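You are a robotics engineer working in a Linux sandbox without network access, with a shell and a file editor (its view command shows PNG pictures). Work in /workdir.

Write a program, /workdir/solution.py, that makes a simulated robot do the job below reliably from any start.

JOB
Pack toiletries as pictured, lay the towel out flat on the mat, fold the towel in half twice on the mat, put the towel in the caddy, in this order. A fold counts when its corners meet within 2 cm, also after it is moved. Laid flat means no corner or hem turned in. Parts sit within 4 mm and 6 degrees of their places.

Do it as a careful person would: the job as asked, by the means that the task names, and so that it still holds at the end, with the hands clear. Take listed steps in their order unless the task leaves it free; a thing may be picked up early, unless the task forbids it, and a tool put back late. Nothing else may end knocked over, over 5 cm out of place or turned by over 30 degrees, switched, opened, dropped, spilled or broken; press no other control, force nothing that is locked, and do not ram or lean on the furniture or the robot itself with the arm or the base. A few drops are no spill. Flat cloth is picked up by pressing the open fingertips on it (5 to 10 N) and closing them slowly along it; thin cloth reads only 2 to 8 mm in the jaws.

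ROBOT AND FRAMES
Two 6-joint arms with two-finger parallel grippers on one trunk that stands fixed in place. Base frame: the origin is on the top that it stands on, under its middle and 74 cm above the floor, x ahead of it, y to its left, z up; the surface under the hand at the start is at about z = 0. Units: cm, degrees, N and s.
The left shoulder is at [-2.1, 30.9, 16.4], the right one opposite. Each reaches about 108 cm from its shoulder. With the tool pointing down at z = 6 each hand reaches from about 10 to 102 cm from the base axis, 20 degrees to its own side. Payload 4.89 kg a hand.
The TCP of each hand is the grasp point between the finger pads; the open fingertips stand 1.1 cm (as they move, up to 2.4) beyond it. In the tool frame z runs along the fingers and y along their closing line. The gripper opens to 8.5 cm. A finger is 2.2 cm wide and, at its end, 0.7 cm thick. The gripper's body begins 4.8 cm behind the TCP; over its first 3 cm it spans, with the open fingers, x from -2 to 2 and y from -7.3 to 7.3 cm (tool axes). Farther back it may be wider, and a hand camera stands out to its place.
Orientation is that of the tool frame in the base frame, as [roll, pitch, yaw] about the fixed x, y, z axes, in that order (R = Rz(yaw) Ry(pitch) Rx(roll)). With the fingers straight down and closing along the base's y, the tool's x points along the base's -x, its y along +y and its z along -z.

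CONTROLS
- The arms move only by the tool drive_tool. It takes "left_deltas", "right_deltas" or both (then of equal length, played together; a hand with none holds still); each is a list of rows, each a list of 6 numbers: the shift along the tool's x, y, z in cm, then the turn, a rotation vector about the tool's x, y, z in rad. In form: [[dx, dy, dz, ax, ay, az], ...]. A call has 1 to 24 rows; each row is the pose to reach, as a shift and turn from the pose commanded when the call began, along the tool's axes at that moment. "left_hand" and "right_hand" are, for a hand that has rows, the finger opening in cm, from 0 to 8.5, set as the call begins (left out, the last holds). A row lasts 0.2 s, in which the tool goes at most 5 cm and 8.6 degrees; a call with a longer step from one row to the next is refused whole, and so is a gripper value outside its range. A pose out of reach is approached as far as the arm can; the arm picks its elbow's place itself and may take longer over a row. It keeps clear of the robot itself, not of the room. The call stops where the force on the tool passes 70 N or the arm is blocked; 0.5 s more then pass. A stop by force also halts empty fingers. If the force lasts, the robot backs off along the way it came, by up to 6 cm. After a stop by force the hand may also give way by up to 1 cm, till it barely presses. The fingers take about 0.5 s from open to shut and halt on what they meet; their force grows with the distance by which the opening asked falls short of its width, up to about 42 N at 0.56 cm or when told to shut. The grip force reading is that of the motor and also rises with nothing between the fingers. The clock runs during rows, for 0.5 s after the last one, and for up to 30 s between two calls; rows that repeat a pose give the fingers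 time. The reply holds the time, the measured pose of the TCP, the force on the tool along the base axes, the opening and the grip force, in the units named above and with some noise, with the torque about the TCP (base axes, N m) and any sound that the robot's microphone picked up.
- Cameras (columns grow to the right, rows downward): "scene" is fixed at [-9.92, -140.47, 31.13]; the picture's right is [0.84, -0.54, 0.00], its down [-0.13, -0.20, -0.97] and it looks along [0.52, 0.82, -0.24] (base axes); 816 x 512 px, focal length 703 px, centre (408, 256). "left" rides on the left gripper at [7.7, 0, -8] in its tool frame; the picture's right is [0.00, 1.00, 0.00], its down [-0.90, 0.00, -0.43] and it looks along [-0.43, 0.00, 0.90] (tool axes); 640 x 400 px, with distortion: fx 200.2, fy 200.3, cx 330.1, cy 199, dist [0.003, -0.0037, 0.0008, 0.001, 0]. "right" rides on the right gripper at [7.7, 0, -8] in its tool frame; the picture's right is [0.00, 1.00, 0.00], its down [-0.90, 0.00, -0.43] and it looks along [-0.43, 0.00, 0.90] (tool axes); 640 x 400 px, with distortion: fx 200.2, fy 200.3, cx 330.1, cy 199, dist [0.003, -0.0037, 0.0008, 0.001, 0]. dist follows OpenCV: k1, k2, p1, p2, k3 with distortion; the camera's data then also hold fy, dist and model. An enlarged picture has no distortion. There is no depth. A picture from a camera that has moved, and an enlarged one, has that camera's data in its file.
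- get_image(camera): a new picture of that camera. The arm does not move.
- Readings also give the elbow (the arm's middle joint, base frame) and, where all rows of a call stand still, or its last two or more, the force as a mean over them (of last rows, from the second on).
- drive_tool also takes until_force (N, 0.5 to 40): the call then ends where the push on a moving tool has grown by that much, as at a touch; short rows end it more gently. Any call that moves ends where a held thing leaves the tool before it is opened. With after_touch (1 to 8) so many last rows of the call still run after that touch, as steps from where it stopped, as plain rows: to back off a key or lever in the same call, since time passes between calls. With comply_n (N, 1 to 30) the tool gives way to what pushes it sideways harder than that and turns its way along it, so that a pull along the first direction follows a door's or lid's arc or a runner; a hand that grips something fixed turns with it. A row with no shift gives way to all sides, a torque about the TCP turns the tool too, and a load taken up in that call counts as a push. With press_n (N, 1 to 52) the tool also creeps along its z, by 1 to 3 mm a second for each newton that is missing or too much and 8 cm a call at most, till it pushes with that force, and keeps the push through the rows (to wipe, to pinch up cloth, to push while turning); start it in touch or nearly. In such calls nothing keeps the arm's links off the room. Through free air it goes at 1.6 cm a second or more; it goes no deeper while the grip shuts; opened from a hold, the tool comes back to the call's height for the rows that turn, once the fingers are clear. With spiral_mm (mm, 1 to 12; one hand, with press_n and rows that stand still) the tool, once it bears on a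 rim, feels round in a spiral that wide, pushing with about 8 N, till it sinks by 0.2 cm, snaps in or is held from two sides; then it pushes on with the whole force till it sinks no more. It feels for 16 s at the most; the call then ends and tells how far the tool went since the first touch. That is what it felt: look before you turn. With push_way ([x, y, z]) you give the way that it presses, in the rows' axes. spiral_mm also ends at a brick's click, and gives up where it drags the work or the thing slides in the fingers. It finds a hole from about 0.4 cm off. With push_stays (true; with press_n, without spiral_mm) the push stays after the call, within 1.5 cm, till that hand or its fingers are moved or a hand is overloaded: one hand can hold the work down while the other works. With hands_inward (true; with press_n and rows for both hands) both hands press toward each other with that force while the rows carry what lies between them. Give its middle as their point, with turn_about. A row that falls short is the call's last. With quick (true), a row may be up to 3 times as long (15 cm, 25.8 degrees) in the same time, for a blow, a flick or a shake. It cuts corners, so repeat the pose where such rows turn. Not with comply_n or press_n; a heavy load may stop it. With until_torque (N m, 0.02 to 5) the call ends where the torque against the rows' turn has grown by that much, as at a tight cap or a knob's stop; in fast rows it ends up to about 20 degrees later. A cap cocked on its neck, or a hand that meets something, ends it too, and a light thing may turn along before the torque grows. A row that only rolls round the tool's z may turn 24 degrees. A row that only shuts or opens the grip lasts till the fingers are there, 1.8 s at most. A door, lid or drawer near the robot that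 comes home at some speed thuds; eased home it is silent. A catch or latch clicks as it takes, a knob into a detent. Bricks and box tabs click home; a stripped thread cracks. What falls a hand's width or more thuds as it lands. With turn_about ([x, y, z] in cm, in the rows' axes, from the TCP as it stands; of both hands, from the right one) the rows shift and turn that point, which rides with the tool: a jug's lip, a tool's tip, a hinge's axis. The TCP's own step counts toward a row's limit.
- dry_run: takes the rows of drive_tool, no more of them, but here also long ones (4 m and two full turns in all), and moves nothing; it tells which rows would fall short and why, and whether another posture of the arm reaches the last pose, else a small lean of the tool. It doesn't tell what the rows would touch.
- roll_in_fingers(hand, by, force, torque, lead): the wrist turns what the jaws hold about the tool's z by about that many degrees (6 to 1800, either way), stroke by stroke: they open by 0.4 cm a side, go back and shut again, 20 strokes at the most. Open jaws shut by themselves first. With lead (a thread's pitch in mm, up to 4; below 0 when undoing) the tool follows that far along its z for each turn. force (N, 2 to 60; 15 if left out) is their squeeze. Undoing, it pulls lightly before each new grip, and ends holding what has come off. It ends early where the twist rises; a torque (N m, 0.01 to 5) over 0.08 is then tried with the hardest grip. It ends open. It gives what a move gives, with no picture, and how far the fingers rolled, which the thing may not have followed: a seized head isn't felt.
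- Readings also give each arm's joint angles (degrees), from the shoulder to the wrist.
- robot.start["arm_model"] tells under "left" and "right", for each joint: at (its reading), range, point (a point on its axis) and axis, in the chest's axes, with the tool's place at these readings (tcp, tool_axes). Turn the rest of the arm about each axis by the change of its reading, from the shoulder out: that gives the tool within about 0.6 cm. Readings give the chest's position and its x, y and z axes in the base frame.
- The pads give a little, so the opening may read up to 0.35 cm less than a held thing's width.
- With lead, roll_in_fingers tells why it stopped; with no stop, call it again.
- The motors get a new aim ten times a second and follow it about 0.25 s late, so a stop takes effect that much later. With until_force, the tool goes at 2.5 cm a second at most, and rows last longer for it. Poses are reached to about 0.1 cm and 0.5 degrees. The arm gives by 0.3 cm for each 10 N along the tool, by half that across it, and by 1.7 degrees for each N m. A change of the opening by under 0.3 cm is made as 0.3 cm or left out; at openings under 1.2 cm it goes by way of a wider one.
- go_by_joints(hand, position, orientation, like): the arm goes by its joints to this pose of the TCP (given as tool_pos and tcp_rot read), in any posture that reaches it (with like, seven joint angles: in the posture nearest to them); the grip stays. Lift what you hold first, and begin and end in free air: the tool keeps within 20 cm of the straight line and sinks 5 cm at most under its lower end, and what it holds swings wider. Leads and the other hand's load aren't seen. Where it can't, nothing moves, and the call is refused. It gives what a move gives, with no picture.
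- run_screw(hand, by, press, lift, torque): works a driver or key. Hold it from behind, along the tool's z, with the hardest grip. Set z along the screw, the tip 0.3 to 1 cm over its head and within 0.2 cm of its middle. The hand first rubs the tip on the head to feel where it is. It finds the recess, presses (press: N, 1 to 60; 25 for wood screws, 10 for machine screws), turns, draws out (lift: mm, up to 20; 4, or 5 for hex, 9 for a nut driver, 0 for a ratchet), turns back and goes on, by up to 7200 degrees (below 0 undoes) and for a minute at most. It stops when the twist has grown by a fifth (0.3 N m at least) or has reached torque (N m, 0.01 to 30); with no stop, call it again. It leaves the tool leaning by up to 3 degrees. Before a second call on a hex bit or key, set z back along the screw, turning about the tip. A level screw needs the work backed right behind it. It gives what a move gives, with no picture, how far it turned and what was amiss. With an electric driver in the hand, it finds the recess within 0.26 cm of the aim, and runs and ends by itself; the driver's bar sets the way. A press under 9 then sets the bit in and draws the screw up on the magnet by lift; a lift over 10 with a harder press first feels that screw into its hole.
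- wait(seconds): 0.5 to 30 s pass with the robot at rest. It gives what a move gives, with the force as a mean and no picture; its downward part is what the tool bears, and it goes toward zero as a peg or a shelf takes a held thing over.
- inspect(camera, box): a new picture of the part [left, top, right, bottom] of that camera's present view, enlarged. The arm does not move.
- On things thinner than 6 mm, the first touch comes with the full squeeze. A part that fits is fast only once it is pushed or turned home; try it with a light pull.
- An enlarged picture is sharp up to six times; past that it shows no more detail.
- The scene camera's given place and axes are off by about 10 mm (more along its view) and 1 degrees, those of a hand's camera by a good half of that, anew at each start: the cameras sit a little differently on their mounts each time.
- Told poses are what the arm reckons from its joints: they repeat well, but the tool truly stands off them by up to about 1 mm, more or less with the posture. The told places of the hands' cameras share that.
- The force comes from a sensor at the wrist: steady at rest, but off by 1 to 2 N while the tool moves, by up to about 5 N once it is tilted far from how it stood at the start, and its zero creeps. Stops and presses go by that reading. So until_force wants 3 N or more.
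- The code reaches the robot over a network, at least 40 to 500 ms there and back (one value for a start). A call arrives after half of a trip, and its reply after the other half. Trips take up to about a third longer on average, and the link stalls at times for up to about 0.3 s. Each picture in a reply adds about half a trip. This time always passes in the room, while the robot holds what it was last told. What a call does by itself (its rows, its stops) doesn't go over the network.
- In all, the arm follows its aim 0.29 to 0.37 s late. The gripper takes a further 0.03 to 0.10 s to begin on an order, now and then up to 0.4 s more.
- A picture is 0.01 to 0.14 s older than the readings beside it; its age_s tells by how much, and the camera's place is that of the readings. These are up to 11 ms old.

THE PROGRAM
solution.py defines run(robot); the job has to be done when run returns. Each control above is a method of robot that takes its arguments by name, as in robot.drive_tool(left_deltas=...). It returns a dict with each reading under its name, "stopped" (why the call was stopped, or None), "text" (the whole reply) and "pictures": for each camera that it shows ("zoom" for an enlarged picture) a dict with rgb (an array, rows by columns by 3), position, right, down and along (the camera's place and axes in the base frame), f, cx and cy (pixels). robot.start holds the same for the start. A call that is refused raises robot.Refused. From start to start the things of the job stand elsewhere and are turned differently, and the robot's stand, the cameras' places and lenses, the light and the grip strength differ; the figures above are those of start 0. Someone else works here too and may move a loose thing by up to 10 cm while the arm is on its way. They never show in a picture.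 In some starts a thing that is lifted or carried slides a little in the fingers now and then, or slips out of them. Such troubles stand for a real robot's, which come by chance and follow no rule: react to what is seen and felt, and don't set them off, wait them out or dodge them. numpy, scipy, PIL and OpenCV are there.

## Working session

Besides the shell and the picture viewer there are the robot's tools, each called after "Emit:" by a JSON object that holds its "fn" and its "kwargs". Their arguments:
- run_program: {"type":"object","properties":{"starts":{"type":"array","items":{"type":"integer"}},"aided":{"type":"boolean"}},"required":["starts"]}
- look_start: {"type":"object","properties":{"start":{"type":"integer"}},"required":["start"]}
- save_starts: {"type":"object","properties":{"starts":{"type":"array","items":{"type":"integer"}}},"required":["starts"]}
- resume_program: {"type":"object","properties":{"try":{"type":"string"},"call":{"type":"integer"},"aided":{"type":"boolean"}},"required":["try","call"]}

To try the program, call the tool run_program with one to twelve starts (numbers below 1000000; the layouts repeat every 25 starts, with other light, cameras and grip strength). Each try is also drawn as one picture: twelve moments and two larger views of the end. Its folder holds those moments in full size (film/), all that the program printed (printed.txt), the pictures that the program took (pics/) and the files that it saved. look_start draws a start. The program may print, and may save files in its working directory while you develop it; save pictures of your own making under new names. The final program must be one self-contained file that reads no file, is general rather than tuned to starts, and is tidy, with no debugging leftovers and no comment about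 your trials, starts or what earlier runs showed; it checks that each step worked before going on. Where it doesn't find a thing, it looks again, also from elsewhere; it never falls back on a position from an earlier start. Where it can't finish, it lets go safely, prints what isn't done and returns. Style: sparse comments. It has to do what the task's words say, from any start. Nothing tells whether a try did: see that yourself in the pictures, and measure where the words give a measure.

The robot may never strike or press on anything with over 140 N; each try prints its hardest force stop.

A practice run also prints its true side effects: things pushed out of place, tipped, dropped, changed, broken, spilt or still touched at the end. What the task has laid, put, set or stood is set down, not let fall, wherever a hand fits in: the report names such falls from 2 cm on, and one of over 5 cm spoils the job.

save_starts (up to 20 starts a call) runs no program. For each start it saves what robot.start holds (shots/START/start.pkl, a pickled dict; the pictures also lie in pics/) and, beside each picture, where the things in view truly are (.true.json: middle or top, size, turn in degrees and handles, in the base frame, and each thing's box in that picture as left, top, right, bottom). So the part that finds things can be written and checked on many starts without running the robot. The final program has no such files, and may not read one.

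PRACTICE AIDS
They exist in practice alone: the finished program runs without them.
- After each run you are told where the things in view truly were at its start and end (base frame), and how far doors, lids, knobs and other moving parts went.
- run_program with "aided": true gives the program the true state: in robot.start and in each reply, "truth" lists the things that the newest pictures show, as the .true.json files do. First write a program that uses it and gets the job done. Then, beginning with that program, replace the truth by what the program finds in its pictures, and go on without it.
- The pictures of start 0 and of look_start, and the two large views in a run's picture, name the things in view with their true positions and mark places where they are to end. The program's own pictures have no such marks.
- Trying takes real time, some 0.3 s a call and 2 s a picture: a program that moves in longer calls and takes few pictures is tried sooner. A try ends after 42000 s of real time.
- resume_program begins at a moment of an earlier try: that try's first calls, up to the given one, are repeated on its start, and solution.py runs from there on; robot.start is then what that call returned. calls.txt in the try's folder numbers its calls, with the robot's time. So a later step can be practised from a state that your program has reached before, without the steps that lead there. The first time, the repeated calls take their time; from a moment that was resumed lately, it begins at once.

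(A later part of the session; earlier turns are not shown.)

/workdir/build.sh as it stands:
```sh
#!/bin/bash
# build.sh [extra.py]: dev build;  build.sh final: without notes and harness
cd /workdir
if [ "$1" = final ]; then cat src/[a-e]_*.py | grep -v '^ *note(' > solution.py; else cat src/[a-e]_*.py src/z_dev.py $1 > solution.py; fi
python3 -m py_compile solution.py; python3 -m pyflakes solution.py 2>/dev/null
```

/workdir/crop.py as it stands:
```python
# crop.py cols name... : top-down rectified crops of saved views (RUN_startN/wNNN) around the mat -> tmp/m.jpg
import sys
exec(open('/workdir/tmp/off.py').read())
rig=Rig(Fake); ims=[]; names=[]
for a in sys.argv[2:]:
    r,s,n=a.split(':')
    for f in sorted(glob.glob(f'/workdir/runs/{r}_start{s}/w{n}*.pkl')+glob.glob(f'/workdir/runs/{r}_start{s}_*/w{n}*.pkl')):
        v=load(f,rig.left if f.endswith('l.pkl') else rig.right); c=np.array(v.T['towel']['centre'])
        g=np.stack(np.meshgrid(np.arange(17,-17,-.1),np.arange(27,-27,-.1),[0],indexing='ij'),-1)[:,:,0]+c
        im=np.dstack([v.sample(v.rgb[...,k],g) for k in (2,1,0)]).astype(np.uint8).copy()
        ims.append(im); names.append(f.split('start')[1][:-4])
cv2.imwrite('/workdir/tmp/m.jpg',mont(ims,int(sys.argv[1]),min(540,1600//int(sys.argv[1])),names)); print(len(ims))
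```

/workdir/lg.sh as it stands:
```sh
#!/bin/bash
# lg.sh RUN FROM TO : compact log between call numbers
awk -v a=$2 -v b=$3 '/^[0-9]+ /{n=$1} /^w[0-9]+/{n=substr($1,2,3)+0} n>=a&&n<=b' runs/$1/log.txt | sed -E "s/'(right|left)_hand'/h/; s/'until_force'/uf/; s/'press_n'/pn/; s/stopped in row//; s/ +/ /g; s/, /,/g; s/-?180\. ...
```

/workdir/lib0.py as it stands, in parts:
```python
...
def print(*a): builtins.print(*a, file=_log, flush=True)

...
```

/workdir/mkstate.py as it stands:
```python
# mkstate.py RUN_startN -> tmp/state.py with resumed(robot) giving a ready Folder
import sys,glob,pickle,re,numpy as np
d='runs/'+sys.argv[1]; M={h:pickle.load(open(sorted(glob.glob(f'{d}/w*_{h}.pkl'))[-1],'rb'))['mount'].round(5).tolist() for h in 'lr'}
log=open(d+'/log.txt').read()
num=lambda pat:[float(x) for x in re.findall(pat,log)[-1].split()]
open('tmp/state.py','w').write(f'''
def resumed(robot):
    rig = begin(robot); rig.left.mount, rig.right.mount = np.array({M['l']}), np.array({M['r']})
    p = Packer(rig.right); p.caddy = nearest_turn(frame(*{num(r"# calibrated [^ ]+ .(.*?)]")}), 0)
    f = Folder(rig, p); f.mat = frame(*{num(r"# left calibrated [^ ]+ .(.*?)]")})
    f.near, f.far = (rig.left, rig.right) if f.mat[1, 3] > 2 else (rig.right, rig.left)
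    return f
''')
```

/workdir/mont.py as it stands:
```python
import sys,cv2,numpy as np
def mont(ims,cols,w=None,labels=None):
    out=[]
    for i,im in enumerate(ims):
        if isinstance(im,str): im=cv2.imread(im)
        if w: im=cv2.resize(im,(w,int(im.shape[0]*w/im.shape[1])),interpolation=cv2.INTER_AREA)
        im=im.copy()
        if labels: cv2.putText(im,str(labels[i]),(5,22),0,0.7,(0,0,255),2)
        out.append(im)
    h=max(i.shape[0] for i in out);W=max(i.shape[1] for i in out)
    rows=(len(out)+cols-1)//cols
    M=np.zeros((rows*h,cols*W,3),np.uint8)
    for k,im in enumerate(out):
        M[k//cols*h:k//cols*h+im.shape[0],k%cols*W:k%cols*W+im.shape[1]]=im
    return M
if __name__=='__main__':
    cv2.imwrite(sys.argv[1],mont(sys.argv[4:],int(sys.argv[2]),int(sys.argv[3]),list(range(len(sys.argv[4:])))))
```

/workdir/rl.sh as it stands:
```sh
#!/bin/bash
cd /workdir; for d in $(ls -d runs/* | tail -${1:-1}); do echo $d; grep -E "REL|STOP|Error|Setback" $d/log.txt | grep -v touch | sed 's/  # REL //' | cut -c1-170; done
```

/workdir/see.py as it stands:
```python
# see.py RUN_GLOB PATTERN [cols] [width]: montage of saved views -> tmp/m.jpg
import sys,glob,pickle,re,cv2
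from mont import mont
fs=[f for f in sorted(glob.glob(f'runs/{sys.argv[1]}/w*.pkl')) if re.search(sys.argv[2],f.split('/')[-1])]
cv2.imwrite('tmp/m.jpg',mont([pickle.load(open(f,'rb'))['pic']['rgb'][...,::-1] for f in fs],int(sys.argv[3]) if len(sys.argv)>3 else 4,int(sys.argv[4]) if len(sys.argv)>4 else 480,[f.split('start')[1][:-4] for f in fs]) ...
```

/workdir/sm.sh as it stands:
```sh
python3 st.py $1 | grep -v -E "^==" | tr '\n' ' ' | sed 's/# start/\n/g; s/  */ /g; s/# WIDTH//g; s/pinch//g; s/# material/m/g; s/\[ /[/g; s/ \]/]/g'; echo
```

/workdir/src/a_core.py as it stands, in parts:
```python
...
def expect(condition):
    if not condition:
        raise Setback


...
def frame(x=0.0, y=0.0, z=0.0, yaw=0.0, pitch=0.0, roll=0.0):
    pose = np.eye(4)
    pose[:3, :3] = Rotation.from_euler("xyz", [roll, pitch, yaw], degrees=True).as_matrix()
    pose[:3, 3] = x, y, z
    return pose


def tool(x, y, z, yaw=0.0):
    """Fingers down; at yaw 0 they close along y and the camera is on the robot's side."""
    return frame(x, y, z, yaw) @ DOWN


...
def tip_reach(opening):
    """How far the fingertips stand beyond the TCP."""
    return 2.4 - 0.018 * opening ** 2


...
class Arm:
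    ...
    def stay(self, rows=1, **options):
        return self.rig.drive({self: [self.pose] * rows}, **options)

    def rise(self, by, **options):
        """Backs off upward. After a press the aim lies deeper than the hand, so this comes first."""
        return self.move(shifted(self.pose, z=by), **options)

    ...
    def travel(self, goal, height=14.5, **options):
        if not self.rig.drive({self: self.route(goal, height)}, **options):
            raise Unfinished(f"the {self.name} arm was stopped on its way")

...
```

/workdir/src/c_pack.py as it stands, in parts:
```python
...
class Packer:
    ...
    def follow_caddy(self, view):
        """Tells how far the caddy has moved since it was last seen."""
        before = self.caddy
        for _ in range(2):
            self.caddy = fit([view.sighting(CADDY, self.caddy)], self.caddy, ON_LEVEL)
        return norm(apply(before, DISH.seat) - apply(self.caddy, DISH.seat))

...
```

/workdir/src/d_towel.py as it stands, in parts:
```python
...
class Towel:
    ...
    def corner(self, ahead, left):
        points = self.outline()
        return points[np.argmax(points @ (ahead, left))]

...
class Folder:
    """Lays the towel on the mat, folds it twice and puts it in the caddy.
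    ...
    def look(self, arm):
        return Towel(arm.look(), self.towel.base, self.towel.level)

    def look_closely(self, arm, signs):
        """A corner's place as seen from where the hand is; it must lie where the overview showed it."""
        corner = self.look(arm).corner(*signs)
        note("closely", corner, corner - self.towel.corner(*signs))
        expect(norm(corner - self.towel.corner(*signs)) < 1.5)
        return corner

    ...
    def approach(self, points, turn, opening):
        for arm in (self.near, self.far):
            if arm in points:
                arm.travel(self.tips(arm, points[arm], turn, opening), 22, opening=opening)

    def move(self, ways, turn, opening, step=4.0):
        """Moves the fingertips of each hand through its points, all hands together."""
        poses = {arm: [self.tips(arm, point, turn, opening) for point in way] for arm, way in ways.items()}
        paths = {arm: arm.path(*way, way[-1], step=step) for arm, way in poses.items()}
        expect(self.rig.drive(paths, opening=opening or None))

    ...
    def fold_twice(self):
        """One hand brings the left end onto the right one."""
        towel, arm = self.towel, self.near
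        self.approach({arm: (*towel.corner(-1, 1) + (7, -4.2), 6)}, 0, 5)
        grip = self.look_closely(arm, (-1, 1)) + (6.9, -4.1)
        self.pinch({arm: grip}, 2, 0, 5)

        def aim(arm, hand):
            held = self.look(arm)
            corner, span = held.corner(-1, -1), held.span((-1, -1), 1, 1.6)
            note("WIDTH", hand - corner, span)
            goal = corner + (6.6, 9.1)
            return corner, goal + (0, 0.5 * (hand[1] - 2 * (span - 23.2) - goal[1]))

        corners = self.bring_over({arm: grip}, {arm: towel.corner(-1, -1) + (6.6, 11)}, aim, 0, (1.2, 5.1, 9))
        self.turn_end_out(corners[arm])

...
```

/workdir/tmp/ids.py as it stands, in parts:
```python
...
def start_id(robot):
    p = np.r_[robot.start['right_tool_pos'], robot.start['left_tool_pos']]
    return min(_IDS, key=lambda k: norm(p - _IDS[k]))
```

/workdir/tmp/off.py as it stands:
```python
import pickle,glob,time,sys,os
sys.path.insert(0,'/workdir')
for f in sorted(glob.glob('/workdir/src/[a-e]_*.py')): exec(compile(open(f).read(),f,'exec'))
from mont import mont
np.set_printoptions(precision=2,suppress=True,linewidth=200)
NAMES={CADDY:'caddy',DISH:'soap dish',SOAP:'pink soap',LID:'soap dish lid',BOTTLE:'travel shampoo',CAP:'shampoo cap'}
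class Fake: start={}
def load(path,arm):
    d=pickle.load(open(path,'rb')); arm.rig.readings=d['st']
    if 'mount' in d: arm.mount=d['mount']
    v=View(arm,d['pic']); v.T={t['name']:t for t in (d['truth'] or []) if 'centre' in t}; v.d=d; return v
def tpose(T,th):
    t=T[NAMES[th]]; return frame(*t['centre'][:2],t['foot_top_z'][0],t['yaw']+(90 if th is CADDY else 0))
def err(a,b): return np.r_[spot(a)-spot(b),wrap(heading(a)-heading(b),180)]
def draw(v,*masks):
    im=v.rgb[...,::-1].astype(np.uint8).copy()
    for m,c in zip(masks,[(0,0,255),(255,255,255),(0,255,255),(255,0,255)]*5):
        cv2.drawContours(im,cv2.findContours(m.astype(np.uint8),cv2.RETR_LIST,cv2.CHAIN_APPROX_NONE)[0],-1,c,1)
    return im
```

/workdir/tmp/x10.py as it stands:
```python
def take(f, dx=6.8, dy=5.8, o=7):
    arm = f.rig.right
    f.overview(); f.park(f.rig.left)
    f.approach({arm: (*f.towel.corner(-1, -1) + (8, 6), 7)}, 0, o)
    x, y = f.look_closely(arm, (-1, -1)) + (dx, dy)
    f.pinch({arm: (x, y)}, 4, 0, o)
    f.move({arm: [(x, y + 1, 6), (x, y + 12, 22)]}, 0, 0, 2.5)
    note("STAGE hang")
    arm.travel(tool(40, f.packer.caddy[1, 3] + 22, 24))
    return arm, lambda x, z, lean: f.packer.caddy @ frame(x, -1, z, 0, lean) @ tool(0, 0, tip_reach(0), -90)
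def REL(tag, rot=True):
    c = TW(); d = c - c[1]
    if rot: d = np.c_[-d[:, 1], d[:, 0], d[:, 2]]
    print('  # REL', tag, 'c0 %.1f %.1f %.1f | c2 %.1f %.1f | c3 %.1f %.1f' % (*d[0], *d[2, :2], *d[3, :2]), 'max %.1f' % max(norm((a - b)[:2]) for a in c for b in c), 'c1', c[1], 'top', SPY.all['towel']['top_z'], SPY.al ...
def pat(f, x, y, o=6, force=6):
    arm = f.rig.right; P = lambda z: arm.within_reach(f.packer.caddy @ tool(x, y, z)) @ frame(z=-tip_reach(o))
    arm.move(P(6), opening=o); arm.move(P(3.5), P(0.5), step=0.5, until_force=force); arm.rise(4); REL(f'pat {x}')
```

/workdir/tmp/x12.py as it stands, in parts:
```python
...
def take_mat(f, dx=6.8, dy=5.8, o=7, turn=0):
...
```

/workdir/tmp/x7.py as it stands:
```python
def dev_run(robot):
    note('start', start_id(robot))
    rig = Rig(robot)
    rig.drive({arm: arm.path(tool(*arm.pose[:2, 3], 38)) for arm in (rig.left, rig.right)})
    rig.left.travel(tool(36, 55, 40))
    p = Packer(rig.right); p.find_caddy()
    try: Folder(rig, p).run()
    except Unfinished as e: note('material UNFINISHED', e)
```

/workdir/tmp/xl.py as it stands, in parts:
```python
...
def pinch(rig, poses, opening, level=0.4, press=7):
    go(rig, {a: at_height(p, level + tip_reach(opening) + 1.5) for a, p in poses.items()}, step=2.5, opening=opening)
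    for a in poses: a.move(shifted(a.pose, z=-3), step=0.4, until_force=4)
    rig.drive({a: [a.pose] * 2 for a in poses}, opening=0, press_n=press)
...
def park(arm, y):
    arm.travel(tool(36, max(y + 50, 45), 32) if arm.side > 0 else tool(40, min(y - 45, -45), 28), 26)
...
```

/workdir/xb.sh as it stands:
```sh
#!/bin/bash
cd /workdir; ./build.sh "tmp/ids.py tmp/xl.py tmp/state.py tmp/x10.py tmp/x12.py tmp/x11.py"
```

```bash
cd /workdir; ./sm.sh 046
```

```text
 0 22 flat yaw -5.0 mid [32.9 -20.] 0.7 1.0 33 flat yaw -2.0 mid [40. -31.1] 0.7 1.0 45 flat yaw 0.1 mid [41.4 -32.4] 0.7 1.0 54  l o=0.44 54  r o=0.41  r [6.58 1.6] 13.45  l [7.15 -2.72] 13.53  r [6.78 1.3] 13.34  l [6.88 -3.17] 13.45 68 once c3-c0 [-0.2 -1.4 1.1] c2-c1 [0. -0.8 0.8] 1.9 0.54 74  r o=0.81  [6.53 9.07] 23.07 84 twice c0 [-1.1 0.4 1.7] c2 [0.1 -0.8 0.6] c3 [-0.4 -0.7 1.2] max 1.7 3.5 0.28 91  r o=1.48 93 hang c0 [-1.9 -0.9 5.] c2 [-1. -0.6 1.3] c3 [-1.2 -0.8 2.] max 2.1 25.2 0.11 99 stowed c0 [-9.5 2.1 1.1] c2 [-1.9 0.9 0.] c3 [-5.9 0.8 0.] max 9.7 4.6 0.25 
 2 22 flat yaw -11.4 mid [37.8 10.9] 1.1 1.0 32 flat yaw -0.7 mid [41.3 -1.7] 0.7 1.0 41  l o=0.59 41  r o=0.44  r [6.88 1.36] 13.51  l [6.99 -3.03] 13.53 52 once c3-c0 [-0.1 -1.4 1.1] c2-c1 [0.1 -0.6 0.7] 1.9 0.53 58  r o=0.83  [6.64 8.78] 22.73  [6.55 9.5] 23.02 70 twice c0 [-0.2 0.6 2.] c2 [0. -0.7 0.6] c3 [0.5 -0.4 1.2] max 1.3 3.3 0.27 77  r o=1.84 79 hang c0 [0. -2.6 7.] c2 [-0.5 -1.8 2.2] c3 [0.5 -2.5 4.2] max 2.6 25.0 0.1 85 stowed c0 [-6.4 0.7 0.6] c2 [-1.7 1. -0.1] c3 [-6.4 -0.7 -0.1] max 6.4 6.4 0.23 
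 3 22 flat yaw 6.9 mid [37.5 29.5] 1.8 1.0 32 flat yaw -0.1 mid [41.4 18.6] 1.0 1.0 41  l o=0.45 41  r o=0.45  l [7.15 -3.26] 13.64  r [7.08 0.91] 13.44  l [6.75 -3.19] 13.48  r [7.03 1.4] 13.46 55 once c3-c0 [-0.3 -1.6 1.2] c2-c1 [0. -0.8 0.8] 1.9 0.53 61  l o=0.93  [6.68 8.98] 23.23 71 twice c0 [-0.6 0.2 1.8] c2 [0. -0.8 0.6] c3 [0.1 -0.9 1.2] max 1.3 3.6 0.28 78  r o=1.85 80 hang c0 [-1.4 -2. 5.7] c2 [-1. -1.1 1.6] c3 [-0.6 -2.1 3.1] max 2.4 25.2 0.09 86 stowed c0 [0.3 3.7 1.9] c2 [0.1 2. 0.8] c3 [-0.2 2.3 1.3] max 3.7 6.6 0.16 
 4 22 flat yaw -2.3 mid [32.8 20.4] 1.3 1.0 32 flat yaw -2.1 mid [40.6 9.1] 1.1 1.0 41  l o=0.56 41  r o=0.6  l [6.92 -3.27] 13.70  r [7.04 1.03] 13.38  l [6.58 -3.12] 13.70  r [7.17 1.36] 13.37 55 once c3-c0 [-0.5 -1.6 0.9] c2-c1 [0.2 -0.9 0.7] 2.1 0.53 61  l o=0.96  [6.63 9.46] 23.49  [6.52 9.03] 23.51 73 twice c0 [-0.6 -0.2 2.1] c2 [0.2 -1. 0.6] c3 [-0.3 -1. 1.2] max 1.1 3.3 0.28 80  r o=1.72 82 hang c0 [-0.1 -2.2 5.] c2 [-0.1 -1.2 0.6] c3 [-0.4 -2.2 2.3] max 2.2 25.3 0.09 88 stowed c0 [-6.4 0.4 0.1] c2 [-1.1 0.6 0.1] c3 [-1.6 0. 0.1] max 6.4 5.2 0.24 
 5 22 flat yaw -3.7 mid [32.5 30.] 0.8 1.0 32 flat yaw -1.8 mid [40.6 18.7] 0.7 1.0 41  l o=0.45 41  r o=0.48  l [6.87 -2.95] 13.45  r [6.7 1.44] 13.41 52 once c3-c0 [-0.2 -0.9 0.6] c2-c1 [-0.7 -0.3 0.8] 2.1 0.5 58  l o=0.83  [6.33 9.41] 23.23 68 twice c0 [-1.3 -0.3 1.9] c2 [-0.7 -0.3 0.7] c3 [-0.4 -1.3 1.2] max 1.4 3.7 0.28 75  r o=1.84 77 hang c0 [0. -3. 4.3] c2 [-0.7 -1.4 1.3] c3 [-0.4 -2.2 1.5] max 3.0 25.2 0.1 83 stowed c0 [-1.9 2.6 0.6] c2 [-1.1 1. 0.] c3 [-2.8 1. 0.] max 3.2 6.6 0.2 
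 7 22 flat yaw -1.3 mid [36.6 29.1] 1.0 1.0 32 flat yaw 0.0 mid [41.4 17.8] 0.7 1.0 41  l o=0.39 41  r o=0.45  l [6.61 -2.84] 13.46  r [6.59 1.38] 13.42  l [6.58 -3.32] 13.36  r [6.79 1.42] 13.36 55 once c3-c0 [-0.2 -1.3 1.1] c2-c1 [-0.1 -0.6 0.7] 1.9 0.53 61  l o=0.81  [6.45 9.19] 23.33 71 twice c0 [-1.2 0.7 1.7] c2 [-0.1 -0.6 0.6] c3 [-0.7 -0.4 1.1] max 1.7 3.5 0.28 78  r o=1.65 80 hang c0 [-1.2 -1.5 5.6] c2 [-0.6 -0.9 1.6] c3 [-0.8 -1.9 2.7] max 2.1 25.2 0.09 86 stowed c0 [-1.4 2.1 1.1] c2 [-0.2 0.7 0.6] c3 [-1. 0.8 0.7] max 2.5 6.7 0.18 
 9 22 flat yaw 1.3 mid [41.9 -21.] 1.0 1.0 33 flat yaw 2.5 mid [41.2 -30.2] 1.2 0.97 45 flat yaw 0.6 mid [41.4 -32.1] 1.4 0.97 54  l o=0.56 54  r o=0.44  r [7.66 1.28] 13.68  l [7.33 -4.55] 13.57  r [7.12 1.39] 13.14  l [6.86 -3.18] 13.41  r [7.57 1.25] 13.30  l [6.96 -3.13] 13.46 71 once c3-c0 [-0.2 -1.7 1.1] c2-c1 [0.3 -0.9 0.8] 1.8 0.53 77  r o=0.92  [6.49 9.08] 22.69  [6.59 9.63] 22.80 89 twice c0 [-0.2 0.2 2.1] c2 [0.4 -0.8 0.6] c3 [0.3 -0.7 1.2] max 1.2 3.5 0.28 96  r o=1.84 98 hang c0 [-0.1 -0.9 4.4] c2 [0.1 -0.8 0.5] c3 [0.2 -0.7 2.1] max 0.9 25.4 0.08 104 stowed c0 [-0.2 1.1 1.7] c2 [-0.9 0. 0.7] c3 [-0.2 0.3 1.2] max 1.3 3.7 0.26 
 10 22 flat yaw -2.9 mid [31.6 -20.6] 0.8 1.0 33 flat yaw -1.0 mid [39.6 -31.9] 0.7 1.0 45 flat yaw 0.5 mid [41.3 -32.3] 0.8 1.0 54  l o=0.47 54  r o=0.43  r [6.63 1.62] 13.47  l [6.69 -3.49] 13.42 65 once c3-c0 [-0.5 -1.3 0.5] c2-c1 [-0.5 -0.4 0.7] 2.1 0.53 71  r o=0.71  [6.45 9.1] 22.71  [6.59 9.67] 22.82 83 twice c0 [-2.1 1. 1.8] c2 [-0.5 -0.5 0.5] c3 [-1.4 -0.2 1.2] max 2.3 3.7 0.3 90 twice c0 [-2.1 1. 1.8] c2 [-0.5 -0.5 0.5] c3 [-1.4 -0.2 1.2] max 2.3 3.7 0.3 97 twice c0 [-2.1 1. 1.8] c2 [-0.5 -0.5 0.5] c3 [-1.4 -0.2 1.2] max 2.3 3.7 0.3 104 twice c0 [-2.1 1. 1.8] c2 [-0.5 -0.5 0.5] c3 [-1.4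 -0.2 1.2] max 2.3 3.7 0.3 111 twice c0 [-2.1 1. 1.8] c2 [-0.5 -0.5 0.5] c3 [-1.4 -0.2 1.2] max 2.3 3.7 0.3 118 twice c0 [-2.1 1. 1.8] c2 [-0.5 -0.5 0.5] c3 [-1.4 -0.2 1.2] max 2.3 3.7 0.3 125 twice c0 [-2.1 1. 1.8] c2 [-0.5 -0.5 0.5] c3 [-1.4 -0.2 1.2] max 2.3 3.7 0.3 132 twice c0 [-2.1 1. 1.8] c2 [-0.5 -0.5 0.5] c3 [-1.4 -0.2 1.2] max 2.3 3.7 0.3 139 twice c0 [-2.1 1. 1.8] c2 [-0.5 -0.5 0.5] c3 [-1.4 -0.2 1.2] max 2.3 3.7 0.3 146 twice c0 [-2.1 1. 1.8] c2 [-0.5 -0.5 0.5] c3 [-1.4 -0.2 1.2] max 2.3 3.7 0.3 m UNFINISHED the towel would not lie as it should 
 11 22 flat yaw -6.8 mid [39.2 30.4] 1.0 1.0 32 flat yaw 1.8 mid [40.6 18.6] 1.3 0.97 41  l o=0.44 41  r o=0.65  l [7.08 -3.91] 13.80  r [8.19 0.7] 13.95  l [6.51 -3.17] 13.73  r [7.09 1.5] 13.28 55 once c3-c0 [-0.4 -1.2 1.2] c2-c1 [0.1 -0.9 0.7] 2.1 0.53 61  l o=1.09  [6.42 9.45] 23.48  [6.57 8.96] 23.41 73 twice c0 [-0.7 0.3 2.1] c2 [0.2 -0.9 0.6] c3 [-0.5 -0.8 1.1] max 1.5 3.1 0.29 80  r o=1.64 82 hang c0 [-14.2 -3.4 17.2] c2 [-14.2 -1.9 12.1] c3 [-14.2 -2.7 13.3] max 14.6 24.8 0.11 88 stowed c0 [-12. 17.9 0.4] c2 [-6.6 10.7 0.] c3 [-12.8 16.7 0.1] max 21.6 6.6 0.23 
 13 22 flat yaw -1.6 mid [31.5 -20.] 1.4 1.0 33 flat yaw -0.3 mid [39.9 -31.] 0.7 1.0 45 flat yaw 0.2 mid [41.3 -32.3] 0.7 1.0 54  l o=0.48 54  r o=0.61  r [7.24 1.33] 13.34  l [7. -3.38] 13.41 65 once c3-c0 [-0.4 -1.8 1.] c2-c1 [0.4 -1. 0.8] 1.8 0.52 71  r o=0.83  [6.55 8.97] 22.90  [6.53 9.42] 23.00 83 twice c0 [-0.3 0.2 2.] c2 [0.5 -1. 0.6] c3 [0.1 -0.7 1.] max 1.4 3.5 0.28 90  r o=1.57 92 hang c0 [-1.9 -3. 7.3] c2 [-2. -2. 3.2] c3 [-2.1 -2.6 5.2] max 3.6 25.4 0.1 98 stowed c0 [-8.8 2.4 1.] c2 [-9. 0.3 0.1] c3 [-9. 0.8 0.5] max 9.1 5.7 0.25 
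```

```bash
cd /workdir && python3 - <<'E'
import glob,pickle,cv2
from mont import mont
fs=[sorted(glob.glob(d+'/w*.pkl'))[-1] for d in sorted(glob.glob('runs/046*'))]
cv2.imwrite('tmp/m.jpg',mont([pickle.load(open(f,'rb'))['pic']['rgb'][200:620,280:1000,::-1] for f in fs],4,400,[f.split('start')[1][:-4] for f in fs]))
print(pickle.load(open(fs[0],'rb'))['pic']['rgb'].shape)
E
./lg.sh 046_start10 83 90 | grep -E "#"
```

```text
(397, 640, 3)
 # sides [13.7 15.42] [20.59 21.03] [-3.25 -8.85 0. -0.03]
 # STAGE twice
 # jog 5.27
```

View /workdir/tmp/m.jpg

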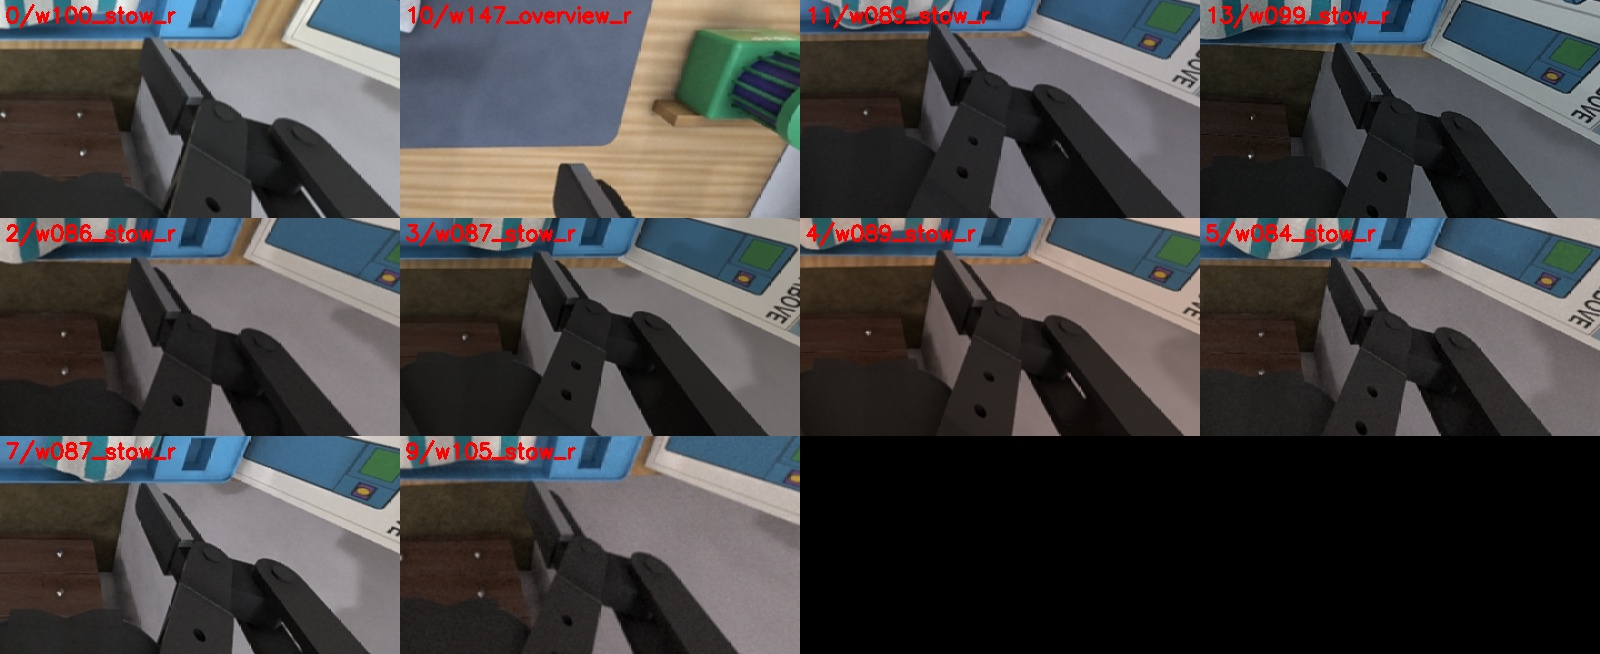

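```bash
cd /workdir && cat > ends.py <<'E'
import glob,pickle,cv2,sys
from mont import mont
fs=[sorted(glob.glob(d+'/w*.pkl'))[-1] for g in sys.argv[1:] for d in sorted(glob.glob(f'runs/{g}*'))]
cv2.imwrite('tmp/m.jpg',mont([pickle.load(open(f,'rb'))['pic']['rgb'][70:250,190:490,::-1] for f in fs],min(4,len(fs)),375,[f.split('start')[1][:-4] for f in fs]))
E
python3 ends.py 046; cp tmp/m.jpg tmp/m2.jpg; python3 crop.py 2 046:10:084 046:9:090
```

```text
2
```

View /workdir/tmp/m2.jpg

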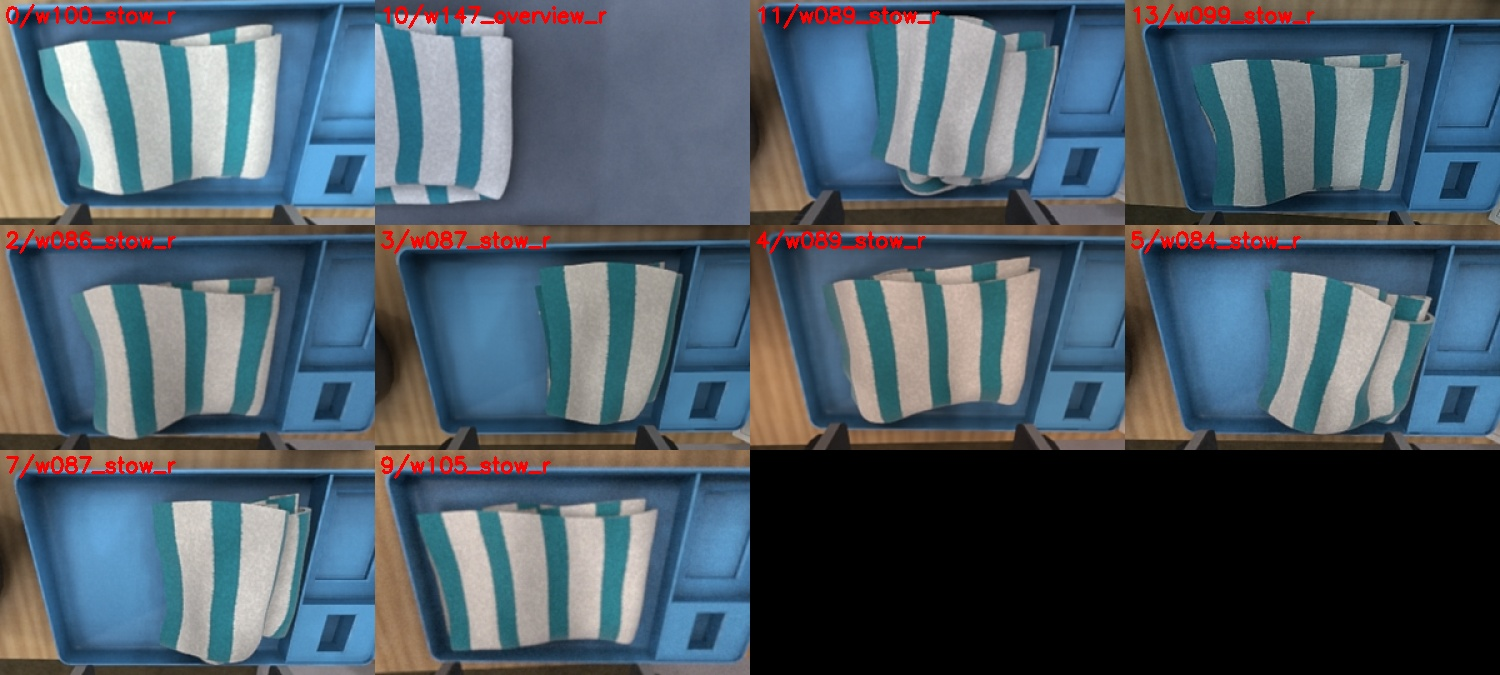

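View /workdir/tmp/m.jpg

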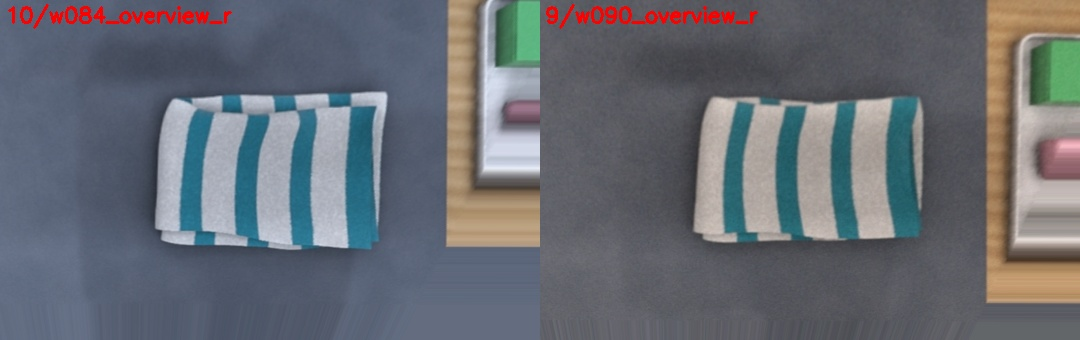

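```bash
cd /workdir
sed -i 's/goal = corner + (6.6, 9.1)/goal = corner + (7.4, 9.1)/; s/+ (6.6, 11)}/+ (7.4, 11)}/' src/d_towel.py
for s in 11 13 3; do grep -E "^[0-9]+ (pinch|lift|stow)" runs/046_start$s/log.txt | tail -8 | grep -o " o=[0-9.]*" | tr '\n' ' '; echo; done
python3 mkstate.py 046_start13
cat > tmp/x11.py <<'E'
def dev_run(robot):
    f = resumed(robot); arm, B, S = take_mat(f, dx=4.5)
    arm.move(B(-6, 18, 0)); S(12)
    arm.move(B(3, 18, -25), B(3, 15, -25), B(0, 12, -25), step=1.3); S(7)
    arm.move(B(-6, 8, 30), step=1.3); REL('z8'); S()
    arm.move(B(-7.5, 5.5, 30), step=1.3); REL('z5.5'); S()
    arm.move(B(-6.5, 3.5, 25), B(-5.5, 2.5, 0), step=1.0); REL('z2.5'); S()
    arm.stay(2, press_n=6); arm.stay(3, opening=8.5, press_n=6)
    arm.rise(6); REL('released'); S()
E
./xb.sh
```

```text
 o=1.64  o=1.61  o=1.56  o=1.56  o=1.2  o=1.2  o=8.53  o=8.53 
 o=1.57  o=1.47  o=1.47  o=1.47  o=1.36  o=1.28  o=8.51  o=8.51 
 o=1.85  o=1.75  o=1.73  o=1.73  o=1.55  o=1.52  o=8.53  o=8.53 
```

Emit:
{"fn": "resume_program", "kwargs": {"try": "046_start13", "call": 83, "aided": true}}

```text
start 13: the program ran to its end; ended at 281 s after 26 calls; force stops 0; side effects: none; picture: runs/047_start13/film.png
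truly, at the start (base frame, cm): caddy middle [34.4, -92.1, 1.6], turned -85.0 degrees; soap dish middle [31.5, -68.5, 1.3], turned -90.0 degrees; pink soap middle [40.0, -68.5, 1.6], turned -85.0 degrees; travel shampoo middle [46.0, -76.6, 5.1], turned 0.0 degrees; soap dish lid middle [48.3, -68.5, 1.5], turned -90.0 degrees; shampoo cap middle [35.0, -76.6, 1.3], turned 90.0 degrees; towel middle [31.7, -20.2, 0.4], its own corners [[19.1, 2.9, 0.6], [17.1, -41.0, 0.4], [44.6, -42.6, 0.4], [45.1, 0.7, 0.1]], 100% lying open; mat top [38.5, -33.0, 0.2], turned -90.0 degrees; caddy top [29.7, -92.5, 0.4], turned -85.0 degrees; mosquito trap middle [47.0, 4.6, 6.9], turned -89.0 degrees; emergency lantern middle [47.3, 16.4, 7.5], turned -90.0 degrees; green lead middle [32.0, 13.8, 0.2]; wifi router middle [48.1, 27.8, 7.3], turned -90.0 degrees; white toiletry tray middle [40.0, -71.0, 0.6], turned -90.0 degrees; green small plug middle [34.2, 28.5, 0.5], turned 0.0 degrees; yellow small plug middle [24.7, 24.2, 0.6], turned 0.0 degrees
truly, at the end (base frame, cm): caddy middle [34.4, -92.1, 1.6], turned -85.0 degrees; soap dish middle [31.5, -68.5, 1.3], turned -90.0 degrees; pink soap middle [40.0, -68.5, 1.6], turned -85.0 degrees; travel shampoo middle [46.0, -76.6, 5.1], turned 0.0 degrees; soap dish lid middle [48.3, -68.5, 1.5], turned -90.0 degrees; shampoo cap middle [35.0, -76.6, 1.3], turned 90.0 degrees; towel middle [37.4, -39.6, 1.6], its own corners [[28.9, -34.2, 2.3], [28.1, -34.1, 0.4], [27.7, -34.4, 0.9], [28.2, -34.2, 1.5]], 25% lying open; mat top [38.5, -33.0, 0.2], turned -90.0 degrees; caddy top [29.7, -92.5, 0.4], turned -85.0 degrees; mosquito trap middle [47.0, 4.4, 6.8], turned -89.0 degrees; yellow lead middle [22.5, 10.3, 0.2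]; green lead middle [32.0, 13.8, 0.2]; emergency lantern middle [47.3, 16.4, 7.5], turned -90.0 degrees; white toiletry tray middle [40.0, -71.0, 0.6], turned -90.0 degrees; yellow small plug middle [24.7, 24.2, 0.6], turned 0.0 degrees; green small plug middle [34.2, 28.5, 0.5], turned 0.0 degrees
```

```bash
cd /workdir && ./rl.sh && python3 see.py '047*' 'side|finish' 3 520
```

```text
runs/047_start13
before c0 -0.3 0.2 2.0 | c2 0.5 -1.0 | c3 0.1 -0.7 max 1.4 c1 [ 29.5 -52.2   0.4] top 3.5 0.28
pinched 1.31 c0 0.6 -0.6 2.0 | c2 0.3 -1.3 | c3 0.1 -1.0 max 1.3 c1 [ 29.5 -49.7   0.4] top 5.1 0.23
z8 c0 1.2 -0.2 4.9 | c2 0.4 -0.9 | c3 0.4 -0.9 max 1.2 c1 [ 31.2 -33.5   4.1] top 10.5 0.19
z5.5 c0 1.3 0.4 4.5 | c2 0.5 -0.7 | c3 0.4 -0.4 max 1.4 c1 [ 29.2 -33.5   2. ] top 7.9 0.22
z2.5 c0 0.7 1.4 1.8 | c2 0.4 -0.4 | c3 0.3 0.4 max 1.8 c1 [ 30.2 -33.7   0.4] top 5.3 0.24
released c0 0.1 0.8 1.9 | c2 0.3 -0.4 | c3 0.1 0.1 max 1.2 c1 [ 28.1 -34.1   0.4] top 5.0 0.25
6
```

View /workdir/tmp/m.jpg

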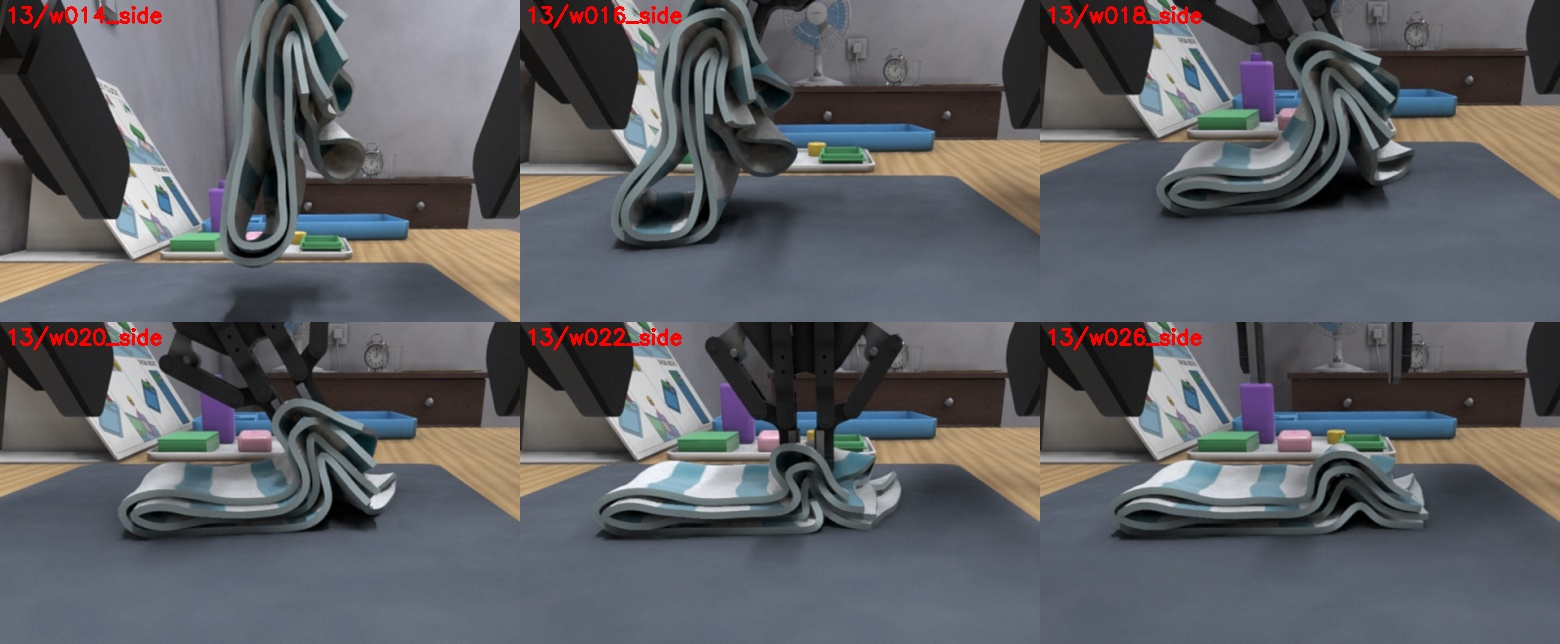

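```bash
cd /workdir && cat > tmp/x13.py <<'E'
VAR = {0: (4.5, 5.8, 7), 2: (4.5, 6, 8), 3: (3.5, 6, 8), 4: (4.5, 5.8, 7), 5: (4.5, 6, 8), 7: (3.5, 6, 8), 9: (4.5, 5.8, 7), 10: (4.5, 6, 8), 11: (3.5, 6, 8), 14: (3.5, 6, 8), 16: (4.5, 6, 8), 24: (4.5, 5.8, 7)}
def stow(self):
    dx, dy, o = VAR[start_id(SPY)]; REL(f'before {dx} {dy} {o}', False)
    arm = self.rig.right
    self.park(self.rig.left)
    self.approach({arm: (*self.towel.corner(-1, -1) + (7, 6), 7)}, 0, o)
    x, y = self.look_closely(arm, (-1, -1)) + (dx, dy)
    self.pinch({arm: (x, y)}, 4, 0, o); REL(f'pinched {arm.opening}', False)
    self.move({arm: [(x, y + 1, 6), (x, y + 12, 22)]}, 0, 0, 2.5)
    arm.travel(tool(40, self.packer.caddy[1, 3] + 22, 24))
    self.packer.follow_caddy(arm.look())
    B = lambda x, z, lean: self.packer.caddy @ frame(x, 6 - dx, z, 0, lean) @ tool(0, 0, tip_reach(0), -90)
    arm.travel(B(1, 21, -20), 24)
    expect(arm.move(B(2.5, 19, -25), B(2.5, 15.5, -25), B(-0.5, 12, -25), B(-6.5, 8, 30), B(-8, 5.5, 30), step=1.3)); REL(f'z5.5 {arm.opening}')
    arm.move(B(-7, 3.5, 25), B(-6, 2.7, 5), step=1.0)
    arm.stay(2, opening=8.5); arm.rise(6); REL('released')
    pat(self, -7.5, 0.5, 5, 5)
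    arm.travel(self.packer.caddy @ tool(-4, -1, 16.4, -90), opening=8.5)
    arm.look()
    return True
Folder.stow = stow
E
./build.sh "tmp/ids.py tmp/xl.py tmp/x10.py tmp/x13.py tmp/x7.py"
```

```text
(no output)
```

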